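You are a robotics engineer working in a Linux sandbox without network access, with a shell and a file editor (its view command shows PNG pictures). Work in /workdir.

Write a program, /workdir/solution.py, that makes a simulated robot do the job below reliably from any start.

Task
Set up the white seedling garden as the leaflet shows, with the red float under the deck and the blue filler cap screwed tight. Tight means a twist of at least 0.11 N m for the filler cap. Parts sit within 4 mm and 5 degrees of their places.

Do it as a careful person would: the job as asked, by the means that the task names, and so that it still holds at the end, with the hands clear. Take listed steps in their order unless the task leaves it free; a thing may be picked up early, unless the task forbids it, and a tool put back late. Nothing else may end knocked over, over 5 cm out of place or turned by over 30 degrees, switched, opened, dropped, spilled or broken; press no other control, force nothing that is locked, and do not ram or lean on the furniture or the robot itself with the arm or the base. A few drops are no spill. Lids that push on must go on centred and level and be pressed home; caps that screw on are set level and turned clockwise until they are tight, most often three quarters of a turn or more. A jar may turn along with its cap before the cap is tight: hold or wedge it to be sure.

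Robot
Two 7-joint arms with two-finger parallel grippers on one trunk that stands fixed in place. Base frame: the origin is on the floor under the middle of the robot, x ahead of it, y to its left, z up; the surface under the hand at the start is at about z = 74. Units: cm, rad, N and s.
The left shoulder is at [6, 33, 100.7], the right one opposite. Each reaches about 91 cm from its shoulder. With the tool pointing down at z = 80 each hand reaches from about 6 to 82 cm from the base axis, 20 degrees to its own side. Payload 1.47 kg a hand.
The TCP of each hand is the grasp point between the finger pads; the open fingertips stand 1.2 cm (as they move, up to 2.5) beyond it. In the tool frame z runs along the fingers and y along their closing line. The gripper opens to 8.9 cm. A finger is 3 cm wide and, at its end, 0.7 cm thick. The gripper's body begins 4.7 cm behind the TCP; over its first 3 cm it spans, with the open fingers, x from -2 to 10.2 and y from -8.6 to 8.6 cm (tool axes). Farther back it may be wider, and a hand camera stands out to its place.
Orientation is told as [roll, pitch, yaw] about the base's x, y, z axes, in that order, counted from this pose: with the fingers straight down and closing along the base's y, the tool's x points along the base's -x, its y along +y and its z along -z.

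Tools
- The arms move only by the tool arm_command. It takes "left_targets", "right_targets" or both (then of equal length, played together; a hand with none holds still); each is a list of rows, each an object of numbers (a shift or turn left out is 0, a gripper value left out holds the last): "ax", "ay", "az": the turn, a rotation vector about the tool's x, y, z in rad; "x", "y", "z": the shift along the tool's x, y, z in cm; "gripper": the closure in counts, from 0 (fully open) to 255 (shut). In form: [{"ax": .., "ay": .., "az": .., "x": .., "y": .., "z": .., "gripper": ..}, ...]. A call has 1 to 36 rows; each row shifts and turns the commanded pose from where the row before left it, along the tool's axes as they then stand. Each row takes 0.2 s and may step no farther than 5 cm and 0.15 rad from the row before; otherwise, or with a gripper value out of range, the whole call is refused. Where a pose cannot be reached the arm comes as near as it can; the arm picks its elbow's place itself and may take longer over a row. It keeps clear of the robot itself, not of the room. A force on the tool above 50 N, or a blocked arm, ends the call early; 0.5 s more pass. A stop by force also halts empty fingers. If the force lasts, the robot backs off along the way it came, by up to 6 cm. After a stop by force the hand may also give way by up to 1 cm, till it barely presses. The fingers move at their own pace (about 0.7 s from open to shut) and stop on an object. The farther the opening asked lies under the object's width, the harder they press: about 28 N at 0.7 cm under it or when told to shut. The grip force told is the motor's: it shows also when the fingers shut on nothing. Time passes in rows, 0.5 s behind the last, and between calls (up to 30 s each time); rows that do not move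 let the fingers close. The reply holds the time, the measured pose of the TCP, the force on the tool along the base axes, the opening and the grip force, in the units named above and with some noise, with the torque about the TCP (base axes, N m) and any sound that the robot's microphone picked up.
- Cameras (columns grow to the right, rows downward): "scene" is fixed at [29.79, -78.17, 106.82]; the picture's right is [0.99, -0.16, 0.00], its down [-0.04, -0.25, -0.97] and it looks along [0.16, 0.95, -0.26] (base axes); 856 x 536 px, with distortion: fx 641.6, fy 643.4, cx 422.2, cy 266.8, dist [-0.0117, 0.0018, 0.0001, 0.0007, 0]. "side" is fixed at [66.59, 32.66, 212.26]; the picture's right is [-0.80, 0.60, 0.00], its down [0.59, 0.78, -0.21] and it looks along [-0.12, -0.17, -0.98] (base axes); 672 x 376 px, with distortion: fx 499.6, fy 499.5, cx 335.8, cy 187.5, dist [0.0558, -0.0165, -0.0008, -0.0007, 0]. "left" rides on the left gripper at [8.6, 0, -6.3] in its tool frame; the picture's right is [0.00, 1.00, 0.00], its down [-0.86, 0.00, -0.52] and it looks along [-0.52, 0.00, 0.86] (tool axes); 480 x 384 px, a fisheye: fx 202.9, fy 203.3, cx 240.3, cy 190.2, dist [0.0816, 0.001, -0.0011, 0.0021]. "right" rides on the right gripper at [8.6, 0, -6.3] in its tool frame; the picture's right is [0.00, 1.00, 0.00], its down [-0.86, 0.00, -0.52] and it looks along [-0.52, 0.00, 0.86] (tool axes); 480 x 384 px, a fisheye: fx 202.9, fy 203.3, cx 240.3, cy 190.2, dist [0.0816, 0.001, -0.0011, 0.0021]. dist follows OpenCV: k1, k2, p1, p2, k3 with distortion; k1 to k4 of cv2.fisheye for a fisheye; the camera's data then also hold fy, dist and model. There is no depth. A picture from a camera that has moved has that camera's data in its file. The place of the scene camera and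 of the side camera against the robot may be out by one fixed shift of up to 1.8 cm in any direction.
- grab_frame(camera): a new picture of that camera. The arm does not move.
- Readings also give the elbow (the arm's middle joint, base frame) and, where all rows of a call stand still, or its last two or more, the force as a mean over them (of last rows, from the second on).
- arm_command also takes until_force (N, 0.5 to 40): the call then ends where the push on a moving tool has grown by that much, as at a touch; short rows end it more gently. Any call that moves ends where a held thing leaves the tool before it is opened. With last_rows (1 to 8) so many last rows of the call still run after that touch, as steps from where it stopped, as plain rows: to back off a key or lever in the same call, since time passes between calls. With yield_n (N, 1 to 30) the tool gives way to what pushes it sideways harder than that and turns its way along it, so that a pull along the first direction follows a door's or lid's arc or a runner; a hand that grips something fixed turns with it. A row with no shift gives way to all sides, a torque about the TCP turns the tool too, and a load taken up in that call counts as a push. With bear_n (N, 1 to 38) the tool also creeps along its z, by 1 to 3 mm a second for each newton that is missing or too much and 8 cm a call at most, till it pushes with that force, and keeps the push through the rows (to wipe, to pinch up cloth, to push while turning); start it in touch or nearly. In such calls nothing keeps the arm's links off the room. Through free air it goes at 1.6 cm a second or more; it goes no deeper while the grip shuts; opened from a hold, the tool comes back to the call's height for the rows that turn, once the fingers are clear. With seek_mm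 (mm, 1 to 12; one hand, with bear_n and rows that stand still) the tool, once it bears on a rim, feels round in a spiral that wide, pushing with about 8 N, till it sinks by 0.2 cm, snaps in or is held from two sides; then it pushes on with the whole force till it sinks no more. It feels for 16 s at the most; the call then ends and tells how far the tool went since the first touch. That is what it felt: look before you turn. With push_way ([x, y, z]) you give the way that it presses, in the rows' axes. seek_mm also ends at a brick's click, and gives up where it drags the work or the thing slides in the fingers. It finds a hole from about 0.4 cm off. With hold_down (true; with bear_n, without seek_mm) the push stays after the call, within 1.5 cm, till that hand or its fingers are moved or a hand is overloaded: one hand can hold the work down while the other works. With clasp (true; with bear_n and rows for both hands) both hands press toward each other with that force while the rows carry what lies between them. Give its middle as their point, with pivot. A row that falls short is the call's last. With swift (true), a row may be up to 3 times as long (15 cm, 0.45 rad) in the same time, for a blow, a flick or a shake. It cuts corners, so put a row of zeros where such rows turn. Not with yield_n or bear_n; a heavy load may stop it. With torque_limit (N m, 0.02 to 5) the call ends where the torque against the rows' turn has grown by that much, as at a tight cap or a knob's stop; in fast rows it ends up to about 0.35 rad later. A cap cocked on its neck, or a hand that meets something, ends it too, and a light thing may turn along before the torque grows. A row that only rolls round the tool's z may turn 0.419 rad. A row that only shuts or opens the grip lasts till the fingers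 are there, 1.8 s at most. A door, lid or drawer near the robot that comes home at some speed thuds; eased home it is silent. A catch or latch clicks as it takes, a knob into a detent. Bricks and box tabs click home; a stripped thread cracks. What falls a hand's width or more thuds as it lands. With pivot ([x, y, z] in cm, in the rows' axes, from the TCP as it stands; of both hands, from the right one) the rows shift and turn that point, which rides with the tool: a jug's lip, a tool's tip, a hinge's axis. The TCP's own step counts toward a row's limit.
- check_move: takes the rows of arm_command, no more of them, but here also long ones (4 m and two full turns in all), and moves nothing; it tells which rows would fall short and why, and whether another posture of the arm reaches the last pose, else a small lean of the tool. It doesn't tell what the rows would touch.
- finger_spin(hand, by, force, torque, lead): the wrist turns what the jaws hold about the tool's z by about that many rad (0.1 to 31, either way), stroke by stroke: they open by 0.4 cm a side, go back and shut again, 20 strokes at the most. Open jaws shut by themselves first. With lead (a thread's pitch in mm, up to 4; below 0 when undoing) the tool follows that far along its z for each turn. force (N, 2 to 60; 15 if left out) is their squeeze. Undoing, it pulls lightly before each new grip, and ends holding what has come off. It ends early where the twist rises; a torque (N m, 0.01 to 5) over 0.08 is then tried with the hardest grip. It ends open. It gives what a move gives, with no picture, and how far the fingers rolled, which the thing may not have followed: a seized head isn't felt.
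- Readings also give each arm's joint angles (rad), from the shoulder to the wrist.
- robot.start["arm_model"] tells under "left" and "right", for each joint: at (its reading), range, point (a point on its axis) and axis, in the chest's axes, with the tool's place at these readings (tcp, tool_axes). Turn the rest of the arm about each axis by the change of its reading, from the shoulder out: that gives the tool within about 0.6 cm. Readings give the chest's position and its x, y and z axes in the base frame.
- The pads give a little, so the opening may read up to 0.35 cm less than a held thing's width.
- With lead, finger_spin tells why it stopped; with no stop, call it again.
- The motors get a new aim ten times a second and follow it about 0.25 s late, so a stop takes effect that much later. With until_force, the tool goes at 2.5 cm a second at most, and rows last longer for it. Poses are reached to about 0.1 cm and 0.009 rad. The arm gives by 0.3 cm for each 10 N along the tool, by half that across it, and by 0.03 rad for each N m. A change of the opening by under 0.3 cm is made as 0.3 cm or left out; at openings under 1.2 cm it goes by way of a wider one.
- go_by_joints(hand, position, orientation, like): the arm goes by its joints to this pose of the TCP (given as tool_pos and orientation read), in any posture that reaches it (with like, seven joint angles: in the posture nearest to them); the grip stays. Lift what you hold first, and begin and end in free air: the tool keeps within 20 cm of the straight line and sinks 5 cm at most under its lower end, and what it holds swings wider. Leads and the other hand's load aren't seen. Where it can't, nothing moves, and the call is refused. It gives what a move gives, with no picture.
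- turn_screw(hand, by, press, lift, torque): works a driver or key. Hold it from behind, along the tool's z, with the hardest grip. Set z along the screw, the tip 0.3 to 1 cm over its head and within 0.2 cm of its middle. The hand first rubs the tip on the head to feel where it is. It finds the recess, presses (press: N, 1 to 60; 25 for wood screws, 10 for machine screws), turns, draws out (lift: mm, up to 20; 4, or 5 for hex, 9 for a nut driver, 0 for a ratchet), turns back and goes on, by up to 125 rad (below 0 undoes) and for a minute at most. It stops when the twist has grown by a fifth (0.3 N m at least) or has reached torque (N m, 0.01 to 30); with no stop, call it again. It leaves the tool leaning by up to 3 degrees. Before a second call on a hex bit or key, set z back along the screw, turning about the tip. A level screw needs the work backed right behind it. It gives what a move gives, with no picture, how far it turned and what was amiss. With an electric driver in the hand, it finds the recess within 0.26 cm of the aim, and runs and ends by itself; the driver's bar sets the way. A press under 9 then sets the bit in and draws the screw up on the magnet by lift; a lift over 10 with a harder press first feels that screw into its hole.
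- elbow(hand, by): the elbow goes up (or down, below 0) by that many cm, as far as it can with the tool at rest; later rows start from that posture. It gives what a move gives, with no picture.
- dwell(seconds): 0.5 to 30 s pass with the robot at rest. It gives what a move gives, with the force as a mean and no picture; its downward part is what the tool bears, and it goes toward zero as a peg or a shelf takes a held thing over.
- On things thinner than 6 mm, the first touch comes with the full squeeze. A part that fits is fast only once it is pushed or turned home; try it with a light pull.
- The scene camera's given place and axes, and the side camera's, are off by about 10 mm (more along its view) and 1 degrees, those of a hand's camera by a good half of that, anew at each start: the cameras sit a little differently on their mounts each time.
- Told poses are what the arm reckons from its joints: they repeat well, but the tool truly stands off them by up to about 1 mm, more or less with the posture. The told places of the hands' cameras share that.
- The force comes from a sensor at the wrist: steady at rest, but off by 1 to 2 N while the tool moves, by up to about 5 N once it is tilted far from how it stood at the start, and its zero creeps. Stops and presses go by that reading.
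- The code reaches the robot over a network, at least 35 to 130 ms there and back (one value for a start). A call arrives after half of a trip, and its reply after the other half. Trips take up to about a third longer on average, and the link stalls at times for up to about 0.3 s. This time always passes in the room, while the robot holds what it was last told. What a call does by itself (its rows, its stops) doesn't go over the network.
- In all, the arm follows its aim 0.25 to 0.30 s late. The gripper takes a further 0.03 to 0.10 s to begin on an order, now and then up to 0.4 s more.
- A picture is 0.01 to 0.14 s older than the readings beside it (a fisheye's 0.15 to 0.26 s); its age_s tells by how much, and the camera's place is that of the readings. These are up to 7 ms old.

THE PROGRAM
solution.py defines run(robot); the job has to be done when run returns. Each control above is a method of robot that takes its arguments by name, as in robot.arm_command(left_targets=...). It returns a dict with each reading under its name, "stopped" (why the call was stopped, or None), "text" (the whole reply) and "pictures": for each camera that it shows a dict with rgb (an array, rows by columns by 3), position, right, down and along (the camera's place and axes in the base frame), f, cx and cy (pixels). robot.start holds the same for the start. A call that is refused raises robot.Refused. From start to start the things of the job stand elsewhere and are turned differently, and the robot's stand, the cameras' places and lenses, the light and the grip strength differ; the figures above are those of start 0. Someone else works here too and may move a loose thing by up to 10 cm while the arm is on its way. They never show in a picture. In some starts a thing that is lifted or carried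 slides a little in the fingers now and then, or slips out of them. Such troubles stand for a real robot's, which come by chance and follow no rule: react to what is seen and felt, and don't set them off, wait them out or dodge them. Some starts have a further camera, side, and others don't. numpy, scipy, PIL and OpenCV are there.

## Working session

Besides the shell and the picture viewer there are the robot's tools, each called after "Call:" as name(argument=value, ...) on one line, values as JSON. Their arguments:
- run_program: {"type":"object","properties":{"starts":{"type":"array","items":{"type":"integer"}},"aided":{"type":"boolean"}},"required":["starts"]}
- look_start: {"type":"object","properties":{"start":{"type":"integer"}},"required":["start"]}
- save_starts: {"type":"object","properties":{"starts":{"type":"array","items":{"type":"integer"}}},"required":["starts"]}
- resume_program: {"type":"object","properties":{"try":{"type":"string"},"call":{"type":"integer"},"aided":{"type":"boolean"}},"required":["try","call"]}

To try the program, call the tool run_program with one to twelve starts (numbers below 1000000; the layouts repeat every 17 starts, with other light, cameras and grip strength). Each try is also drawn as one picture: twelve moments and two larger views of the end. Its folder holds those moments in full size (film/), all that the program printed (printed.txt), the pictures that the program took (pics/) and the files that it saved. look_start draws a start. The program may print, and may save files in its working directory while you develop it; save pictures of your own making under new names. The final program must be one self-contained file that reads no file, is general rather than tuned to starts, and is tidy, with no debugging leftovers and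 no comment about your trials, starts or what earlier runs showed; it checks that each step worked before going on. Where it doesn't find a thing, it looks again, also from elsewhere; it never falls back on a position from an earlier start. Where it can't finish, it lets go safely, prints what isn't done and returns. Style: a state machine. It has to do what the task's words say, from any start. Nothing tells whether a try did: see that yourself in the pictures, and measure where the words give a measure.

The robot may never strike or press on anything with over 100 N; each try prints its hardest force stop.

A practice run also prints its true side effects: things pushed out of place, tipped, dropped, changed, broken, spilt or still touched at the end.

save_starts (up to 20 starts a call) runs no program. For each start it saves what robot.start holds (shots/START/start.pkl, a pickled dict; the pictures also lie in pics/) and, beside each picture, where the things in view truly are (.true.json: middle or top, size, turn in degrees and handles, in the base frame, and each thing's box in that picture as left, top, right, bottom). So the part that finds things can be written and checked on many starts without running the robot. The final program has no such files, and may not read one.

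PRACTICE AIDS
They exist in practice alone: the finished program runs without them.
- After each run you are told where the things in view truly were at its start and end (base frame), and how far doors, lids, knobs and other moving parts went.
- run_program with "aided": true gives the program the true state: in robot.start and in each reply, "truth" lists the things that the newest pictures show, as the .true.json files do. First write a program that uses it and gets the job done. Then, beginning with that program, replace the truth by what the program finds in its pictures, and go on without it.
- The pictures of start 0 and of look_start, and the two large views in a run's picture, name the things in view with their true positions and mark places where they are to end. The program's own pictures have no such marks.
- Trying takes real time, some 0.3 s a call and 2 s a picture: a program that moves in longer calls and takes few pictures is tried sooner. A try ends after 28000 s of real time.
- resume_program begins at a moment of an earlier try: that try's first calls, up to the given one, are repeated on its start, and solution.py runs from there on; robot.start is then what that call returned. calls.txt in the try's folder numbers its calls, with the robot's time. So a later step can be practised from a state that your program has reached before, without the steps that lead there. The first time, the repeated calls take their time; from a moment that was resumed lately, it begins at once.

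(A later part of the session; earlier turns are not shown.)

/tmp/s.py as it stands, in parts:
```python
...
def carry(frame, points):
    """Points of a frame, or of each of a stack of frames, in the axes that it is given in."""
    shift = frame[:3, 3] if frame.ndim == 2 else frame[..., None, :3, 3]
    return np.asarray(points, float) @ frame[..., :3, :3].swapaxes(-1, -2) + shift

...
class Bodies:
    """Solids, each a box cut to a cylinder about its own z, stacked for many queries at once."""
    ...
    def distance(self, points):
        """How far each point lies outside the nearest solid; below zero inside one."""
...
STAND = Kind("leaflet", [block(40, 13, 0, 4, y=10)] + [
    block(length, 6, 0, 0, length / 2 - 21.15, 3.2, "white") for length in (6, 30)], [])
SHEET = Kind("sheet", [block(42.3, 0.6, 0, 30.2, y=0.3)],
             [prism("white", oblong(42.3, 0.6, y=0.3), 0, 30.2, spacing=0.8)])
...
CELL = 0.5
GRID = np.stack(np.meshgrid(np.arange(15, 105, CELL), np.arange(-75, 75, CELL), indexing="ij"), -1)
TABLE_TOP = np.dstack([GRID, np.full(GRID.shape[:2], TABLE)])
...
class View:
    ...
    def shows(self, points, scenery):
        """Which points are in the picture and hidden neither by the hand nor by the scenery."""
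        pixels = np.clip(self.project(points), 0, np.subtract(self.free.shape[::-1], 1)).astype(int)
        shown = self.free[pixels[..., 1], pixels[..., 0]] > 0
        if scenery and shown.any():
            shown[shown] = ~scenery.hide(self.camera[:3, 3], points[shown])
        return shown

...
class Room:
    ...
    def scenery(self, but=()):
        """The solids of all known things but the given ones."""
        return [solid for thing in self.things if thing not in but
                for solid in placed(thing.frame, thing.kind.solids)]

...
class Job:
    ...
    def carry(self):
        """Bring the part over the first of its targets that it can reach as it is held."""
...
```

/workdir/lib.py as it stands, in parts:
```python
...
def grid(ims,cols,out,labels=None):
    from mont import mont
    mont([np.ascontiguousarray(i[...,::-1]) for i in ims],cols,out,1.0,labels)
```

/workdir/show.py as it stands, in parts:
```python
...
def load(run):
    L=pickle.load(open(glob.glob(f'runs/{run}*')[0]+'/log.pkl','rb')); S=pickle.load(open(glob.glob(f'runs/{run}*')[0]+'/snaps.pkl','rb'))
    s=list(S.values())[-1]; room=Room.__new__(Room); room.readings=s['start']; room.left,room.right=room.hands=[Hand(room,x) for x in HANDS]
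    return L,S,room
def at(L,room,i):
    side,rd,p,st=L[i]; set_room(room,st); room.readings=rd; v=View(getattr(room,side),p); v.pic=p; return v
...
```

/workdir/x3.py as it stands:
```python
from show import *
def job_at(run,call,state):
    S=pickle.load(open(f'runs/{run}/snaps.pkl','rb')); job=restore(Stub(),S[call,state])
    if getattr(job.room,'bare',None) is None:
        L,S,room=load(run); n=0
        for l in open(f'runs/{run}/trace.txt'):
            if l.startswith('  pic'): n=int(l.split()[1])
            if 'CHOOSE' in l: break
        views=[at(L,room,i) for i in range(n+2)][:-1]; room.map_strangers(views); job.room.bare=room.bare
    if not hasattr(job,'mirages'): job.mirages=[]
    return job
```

```bash
cd /workdir && for s in 137 138 141; do echo == $s; grep -n -B9 "didn't close" runs/035_start$s/trace.txt | cut -c1-210 | grep -v "pic\|fit"; grep -n "APPROACH.*marker" runs/035_start$s/trace.txt; done; grep -l "didn't close" runs/03*/trace.txt
```

```text
== 137
420-  arm {'until_force': 4.0} [51.33,-28.12,77.07] m[-0.   -0.01  0.01] F [0.0,0.2,0.5] T [-0.01,-0.02,0.02] w 3.81 g 0.0 el -17.49 2.1s 
423-  arm  [51.33,-28.09,77.09] m[-0.01  0.01  0.03] F [0.2,-0.1,0.5] T [0.03,0.0,0.01] w 3.81 g 0.0 el -17.49 0.9s 
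424-  arm {'until_force': 2} [51.39,-28.09,76.76] m[0.06 0.   0.17] F [0.0,0.0,1.1] T [0.01,0.0,0.0] w 3.81 g 0.0 el -17.51 1.7s stopped in row 5 ): the force on the tool changed by as much as was asked; the 
425-  arm  [51.39,-28.12,76.85] m[ 0.   -0.03 -0.01] F [0.0,-0.1,0.7] T [0.03,-0.03,0.0] w 3.81 g 0.0 el -17.48 0.8s 
426-  arm  [51.44,-28.1,76.97] m[ 0.05 -0.01  0.11] F [0.6,0.1,3.4] T [0.05,-0.04,0.0] w 0.0 g 22.2 el -17.48 1.2s 
427:SAY Setback: the fingers didn't close on the green marker
--
471-  arm {'until_force': 4.0} [50.7,-26.87,77.03] m[-0.02 -0.01 -0.03] F [0.0,-0.1,0.6] T [0.01,-0.02,0.0] w 3.84 g 0.1 el -11.41 2.0s 
474-  arm  [50.71,-26.87,77.07] m[ 0.   -0.03  0.01] F [-0.1,-0.3,0.7] T [0.04,-0.06,-0.01] w 3.84 g 0.0 el -11.42 0.9s 
475-  arm {'until_force': 2} [50.71,-26.81,76.73] m[0.   0.06 0.16] F [-0.3,-0.1,1.1] T [0.02,-0.05,-0.02] w 3.84 g 0.1 el -11.29 1.8s stopped in row 5 ): the force on the tool changed by as much as was asked; 
476-  arm  [50.71,-26.83,76.83] m[ 0.   -0.02  0.  ] F [-0.2,-0.1,0.6] T [0.04,-0.05,-0.02] w 3.84 g 0.0 el -11.31 0.7s 
477-  arm  [50.77,-26.79,76.96] m[0.06 0.02 0.13] F [0.1,0.4,3.7] T [0.04,-0.05,0.0] w 0.0 g 22.3 el -11.42 1.2s 
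478:SAY Setback: the fingers didn't close on the green marker
103:[90] APPROACH t=143 green marker [ 52.51 -38.33] right tilt 0.00
170:[140] APPROACH t=255 purple marker [ 57.64 -38.01] right tilt 0.00
215:[170] APPROACH t=289 yellow marker [ 47.59 -38.57] right tilt 0.00
260:[200] APPROACH t=324 green marker [ 52.29 -10.7 ] right tilt 1.57 DRAW
273:[210] APPROACH t=340 green marker [ 47.72 -10.58] left tilt 1.57
312:[243] APPROACH t=389 green marker [ 47.91 -17.58] left tilt 1.57 DRAW
325:[253] APPROACH t=410 green marker [ 43.44 -17.93] left tilt 0.97
390:[311] APPROACH t=494 green marker [ 51.67 -31.64] right tilt 1.57 DRAW
403:[321] APPROACH t=515 green marker [ 47.71 -29.31] right tilt 1.27
454:[366] APPROACH t=586 green marker [ 46.89 -27.32] right tilt 1.27
== 138
287-  arm {'until_force': 4.0} [55.84,-5.62,77.12] m[ 0.    0.04 -0.02] F [0.0,0.3,0.7] T [0.01,-0.05,0.04] w 3.8 g 0.0 el -16.89 2.2s 
290-  arm  [55.85,-5.61,77.15] m[0.02 0.06 0.01] F [-0.1,0.2,0.7] T [0.03,-0.05,0.04] w 3.8 g 0.0 el -16.89 1.0s 
291-  arm {'until_force': 2} [55.86,-5.61,76.83] m[0.01 0.   0.18] F [0.2,0.3,0.4] T [-0.01,0.0,0.02] w 3.8 g 0.2 el -16.91 1.5s stopped in row 5 ): the force on the tool changed by as much as was asked; the 
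292-  arm  [55.85,-5.59,76.92] m[-0.01  0.02 -0.01] F [0.2,0.3,0.6] T [0.02,-0.02,0.02] w 3.8 g 0.1 el -16.91 0.9s 
293-  arm  [55.85,-5.59,76.92] m[-0.01  0.02 -0.01] F [-0.1,0.4,0.6] T [0.01,-0.06,0.05] w 0.0 g 22.5 el -16.91 1.2s 
294:SAY Setback: the fingers didn't close on the green marker
108:[95] APPROACH t=152 green marker [ 52.37 -35.92] right tilt 0.00
173:[145] APPROACH t=264 purple marker [ 57.51 -36.24] right tilt 0.00
218:[175] APPROACH t=300 yellow marker [ 47.47 -36.01] right tilt 0.00
263:[205] APPROACH t=332 green marker [58.39 -9.51] right tilt 1.57 DRAW
276:[215] APPROACH t=351 green marker [53.76 -9.51] right tilt 0.97
322:[253] APPROACH t=407 green marker [51.92 -9.36] left tilt 0.97
== 141
284-  arm {'until_force': 4.0} [54.15,-18.89,77.08] m[-0.05 -0.02  0.02] F [-0.3,-0.2,0.3] T [0.03,-0.06,0.0] w 3.81 g 0.0 el -28.39 2.3s 
287-  arm  [54.15,-18.89,77.11] m[-0.05 -0.01  0.05] F [-0.2,-0.3,0.6] T [0.04,-0.06,0.0] w 3.81 g 0.0 el -28.39 1.1s 
288-  arm {'until_force': 2} [54.17,-18.87,76.79] m[0.02 0.02 0.18] F [-0.3,-0.5,0.7] T [0.06,-0.07,0.0] w 3.81 g 0.0 el -28.39 1.7s stopped in row 5 ): the force on the tool changed by as much as was asked; th
289-  arm  [54.18,-18.88,76.9] m[ 0.01 -0.01  0.01] F [-0.2,-0.2,0.5] T [0.02,-0.04,0.0] w 3.81 g 0.0 el -28.41 0.9s 
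290-  arm  [54.22,-18.83,76.99] m[0.05 0.04 0.1 ] F [0.7,0.6,3.2] T [0.02,-0.12,0.02] w 0.0 g 21.7 el -28.42 1.2s 
291:SAY Setback: the fingers didn't close on the yellow marker
103:[90] APPROACH t=157 green marker [ 57.23 -28.07] right tilt 0.00
150:[122] APPROACH t=197 purple marker [ 62.24 -27.38] right tilt 0.00
195:[152] APPROACH t=234 yellow marker [ 52.29 -28.77] right tilt 0.00
260:[200] APPROACH t=316 yellow marker [ 54.41 -20.66] right tilt 1.57 DRAW
273:[210] APPROACH t=333 yellow marker [ 50.39 -18.32] right tilt 1.27
324:[254] APPROACH t=399 yellow marker [ 49.77 -20.04] left tilt 1.57
runs/035_start137/trace.txt
runs/035_start138/trace.txt
runs/035_start141/trace.txt
runs/035_start143/trace.txt
```

```bash
cd /workdir && cat > z6.py <<'E'
from x3 import *
ims=[]
for run in sys.argv[1:]:
    run=run.replace('_','_start'); L,S,room=load(run); n=0
    for l in open(f'runs/{run}/trace.txt'):
        if l.startswith('  pic'): n=int(l.split()[1])
        if 'CHOOSE' in l: break
    views=[at(L,room,i) for i in range(n+2)][:-1]
    wood=sum(v.wood() for v in views)
    leaf=[t for t in room.things if t.kind in (STAND,SHEET)]
    B=Bodies(room.scenery(leaf)); known=B.distance(TABLE_TOP)<2
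    shown=sum(v.shows(TABLE_TOP,B) for v in views)
    im=np.dstack([255*(wood==0)*(shown>0)*~known,np.clip(wood*40,0,255),255*known]).astype(np.uint8)
    im=np.ascontiguousarray(im); im=cv2.resize(im,None,fx=2,fy=2,interpolation=cv2.INTER_NEAREST)
    for t in leaf:
        if t.kind is STAND:
            a,b=[((carry(t.frame,(x,0,0))[:2]-GRID[0,0])/CELL*2+.5)[::-1].astype(int) for x in (-21,21)]
            cv2.line(im,tuple(map(int,a)),tuple(map(int,b)),(255,255,255),1)
    ims.append(np.ascontiguousarray(im[::-1,::-1]))
lib.grid(ims,2,'v/a.png',sys.argv[1:])
E
python3 z6.py 035_137 035_138 035_140 035_142 035_143 035_144
```

```text
(no output)
```

View /workdir/v/a.png

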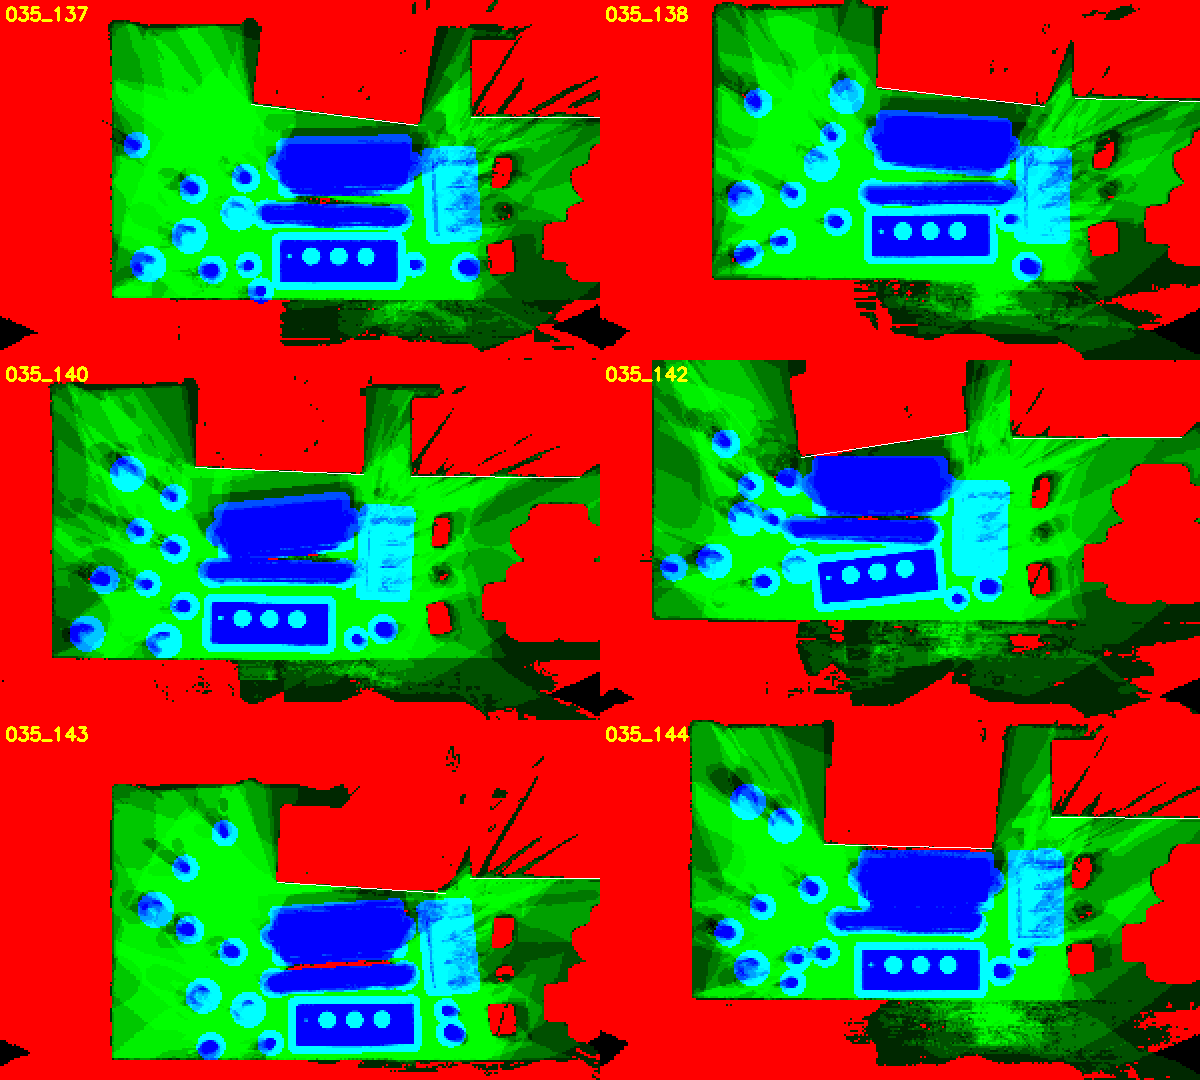

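```bash
cd /workdir && cat resume.py dev/x.py build.sh ed.py; grep -n "PIN green marker\|PIN purple\|PIN yellow\|HOOK" runs/035_start14[0234]/trace.txt | cut -c1-140
```

```text
"""resume.py RUN CALL [STATE] -> dev/resume.py holding that snapshot"""
import sys,pickle,zlib,base64,glob
S=pickle.load(open(glob.glob(f'runs/{sys.argv[1]}*')[0]+'/snaps.pkl','rb'))
k=[k for k in S if k[0]==int(sys.argv[2]) and (len(sys.argv)<4 or k[1]==sys.argv[3])][0]
open('dev/resume.py','w').write(f"RESUME = {base64.b64encode(zlib.compress(pickle.dumps((k,S[k]))))!r}\n"); print(k)

def tighten(job):
    hand = job.hand; centre = job.seat_of(job.step)[:3, 3]
    def rd(label):
        job.room.call('dwell', seconds=0.6); _print(label, round(hand.frame[2, 3], 2), hand.reading('wrist_force'), hand.reading('torque'))
    z = hand.frame
    rd('seated')
    for h in (0.4, 0.8):
        hand.shift(raised(z, h), step=0.2); rd(f'up {h}')
    hand.shift(z, step=0.2); hand.press(6); hand.swing(centre, -0.15, 0.05, **hand.bearing(6)); hand.ease(); z = hand.frame; rd('turned')
    for h in (0.4, 0.8):
        hand.shift(raised(z, h), step=0.2); rd(f'up {h}')
    hand.shift(z, step=0.2); hand.press(6); hand.swing(centre, 0.3, 0.05, **hand.bearing(6)); hand.ease(); z = hand.frame; rd('turned back')
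    for h in (0.4, 0.8):
        hand.shift(raised(z, h), step=0.2); rd(f'up {h}')
Job.tighten = tighten
#!/bin/bash
# build.sh [dev files...] : concatenates src/*.py (+ dev files) into solution.py
cd /workdir; cat src/*.py "$@" | cat -s > /tmp/s.py
python3 - <<'P'
import re
s=open('/tmp/s.py').read()
s=re.sub(r'\n+(?=(def |class |# -----))',lambda m:'\n\n\n',s)
s=re.sub(r'(# -----[^\n]*)\n+(?=def |class )',r'\1\n\n',s)
s=re.sub(r'(\n    [^\n]*\n)\n(?=[A-Z#])',r'\1\n\n',s)
open('/workdir/solution.py','w').write(s.rstrip()+'\n')
P
python3 -m py_compile solution.py && wc -l solution.py
def sub(f,a,b,n=1):
    f=f if '/' in f else [p for p in __import__('glob').glob('/workdir/src/*.py') if p.split('/')[-1].startswith(f)][0]
    s=open(f).read(); assert a in s,(f,a); open(f,'w').write(s.replace(a,b,n))
def between(f,a,b,new):
    f=f if '/' in f else [p for p in __import__('glob').glob('/workdir/src/*.py') if p.split('/')[-1].startswith(f)][0]
    s=open(f).read(); i=s.index(a); j=s.index(b,i+1) if b else len(s); open(f,'w').write(s[:i]+new+s[j:])
runs/035_start140/trace.txt:4:HOOK plan ['green marker', "post at the float's end", 'lamp bar'] []
runs/035_start140/trace.txt:126:HOOK drop green marker at [ 54.37 -14.52  86.79] speed 9
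runs/035_start140/trace.txt:157:    PIN green marker False [ 79.26 -66.25  74.14] lean 1.57 
runs/035_start140/trace.txt:169:    PIN green marker True [ 54.43 -17.34  75.76] lean 1.51  e [ 0.1 -0.  -0.4]
runs/035_start140/trace.txt:295:    PIN green marker False [57.47  2.12 77.48] lean 1.51 
runs/035_start140/trace.txt:305:    PIN green marker False [ 60.46 -54.18  74.14] lean 1.57 
runs/035_start140/trace.txt:324:    PIN green marker False [ 77.18 -66.88  77.34] lean 0.47 
runs/035_start140/trace.txt:333:    PIN green marker False [ 37.74 -35.29  76.3 ] lean 0.00 
runs/035_start140/trace.txt:353:    PIN green marker False [ 46.64 -47.25  74.13] lean 1.57 
runs/035_start140/trace.txt:391:    PIN green marker False [ 78.42 -52.65  74.14] lean 1.57 
runs/035_start140/trace.txt:404:HOOK GAVE UP ['green marker']
runs/035_start140/trace.txt:431:HOOK drop post at the float's end at [ 62.45  -2.07 100.46] speed 11
runs/035_start140/trace.txt:869:HOOK GAVE UP ["post at the cap's end"]
runs/035_start140/trace.txt:898:HOOK drop lamp bar at [61.36  3.38 99.68] speed 3
runs/035_start142/trace.txt:4:HOOK plan ['purple marker', 'lamp bar', "post at the float's end"] []
runs/035_start142/trace.txt:174:HOOK drop purple marker at [66.77 -8.23 86.79] speed 12
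runs/035_start142/trace.txt:204:    PIN purple marker True [67.09 -6.32 76.3 ] lean 0.00  e [-0.1  0.1  0. ]
runs/035_start142/trace.txt:287:    PIN purple marker False [ 83.68 -71.83  86.61] lean 1.11 
runs/035_start142/trace.txt:309:    PIN purple marker False [59.17 55.05 86.25] lean 0.51 
runs/035_start142/trace.txt:313:    PIN purple marker False [102.14 -28.51  74.14] lean 1.57 
runs/035_start142/trace.txt:332:    PIN purple marker False [ 71.49 -34.98  75.65] lean 1.76 
runs/035_start142/trace.txt:361:    PIN purple marker False [58.97  8.9  74.14] lean 1.57 
runs/035_start142/trace.txt:370:    PIN purple marker False [67.15 -6.34 76.3 ] lean 0.00  e [-0.   0.1  0. ]
runs/035_start142/trace.txt:397:    PIN purple marker False [ 47.04 -20.64  75.58] lean 0.43 
runs/035_start142/trace.txt:399:HOOK GAVE UP ['purple marker']
runs/035_start142/trace.txt:424:HOOK drop post at the float's end at [ 69.46 -23.48  97.97] speed 11
runs/035_start142/trace.txt:773:HOOK drop lamp bar at [62.03  5.68 91.4 ] speed 16
runs/035_start143/trace.txt:4:HOOK plan ['lamp bar', "post at the float's end", 'green marker'] []
runs/035_start143/trace.txt:164:HOOK drop green marker at [ 46.11 -20.5   86.91] speed 10
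runs/035_start143/trace.txt:193:    PIN green marker True [ 27.27 -49.93  76.55] lean 1.03 
runs/035_start143/trace.txt:234:    PIN green marker True [ 28.12 -49.88  75.41] lean 0.37 
runs/035_start143/trace.txt:262:    PIN green marker True [ 28.06 -49.93  75.2 ] lean 0.34 
runs/035_start143/trace.txt:290:    PIN green marker True [ 28.06 -49.91  75.22] lean 0.30 
runs/035_start143/trace.txt:324:    PIN green marker True [ 28.07 -49.94  75.18] lean 0.29 
runs/035_start143/trace.txt:352:    PIN green marker True [ 28.06 -49.94  75.18] lean 0.28 
runs/035_start143/trace.txt:365:HOOK GAVE UP ['green marker', 'purple marker', 'yellow marker']
runs/035_start143/trace.txt:395:HOOK drop post at the float's end at [51.3   2.65 94.7 ] speed 7
runs/035_start143/trace.txt:605:HOOK drop lamp bar at [48.64 -9.87 97.18] speed 7
runs/035_start144/trace.txt:4:HOOK plan ["post at the cap's end", 'lamp bar', 'green marker'] []
runs/035_start144/trace.txt:126:HOOK drop green marker at [60.03 -7.68 87.  ] speed 16
runs/035_start144/trace.txt:154:    PIN green marker False [ 42.63 -45.23  76.33] lean 1.65 
runs/035_start144/trace.txt:166:    PIN green marker False [57.21 -0.83 74.13] lean 1.57  e [0.  0.2 0. ]
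runs/035_start144/trace.txt:185:    PIN green marker True [ 42.11 -45.01  75.15] lean 0.53 
runs/035_start144/trace.txt:221:    PIN green marker True [ 42.26 -44.59  75.35] lean 0.43 
runs/035_start144/trace.txt:255:    PIN green marker True [ 41.6  -44.32  76.48] lean 2.70 
runs/035_start144/trace.txt:368:    PIN green marker False [ 42.21 -44.94  75.21] lean 0.57 
runs/035_start144/trace.txt:377:    PIN green marker False [58.98 -7.84 77.62] lean 1.60 
runs/035_start144/trace.txt:396:    PIN green marker False [58.93 -8.28 77.87] lean 0.46 
runs/035_start144/trace.txt:406:    PIN green marker False [ 65.24 -64.05  74.14] lean 1.57 
runs/035_start144/trace.txt:427:    PIN green marker False [57.18 -0.95 74.14] lean 1.57  e [-0.  0.  0.]
runs/035_start144/trace.txt:450:    PIN green marker False [58.94 -9.01 76.3 ] lean 0.00 
runs/035_start144/trace.txt:460:    PIN green marker False [ 84.64 -44.93  80.41] lean 1.22 
runs/035_start144/trace.txt:490:    PIN green marker False [ 51.49 -57.1   74.14] lean 1.57 
runs/035_start144/trace.txt:497:    PIN green marker False [ 78.57 -67.25  86.06] lean 0.84 
runs/035_start144/trace.txt:521:    PIN green marker False [ 46.84 -57.11  74.14] lean 1.57 
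runs/035_start144/trace.txt:523:HOOK GAVE UP ['green marker']
runs/035_start144/trace.txt:597:HOOK drop post at the cap's end at [ 67.04 -28.23  92.42] speed 7
runs/035_start144/trace.txt:771:HOOK drop lamp bar at [50.39 -1.89 86.29] speed 4
```

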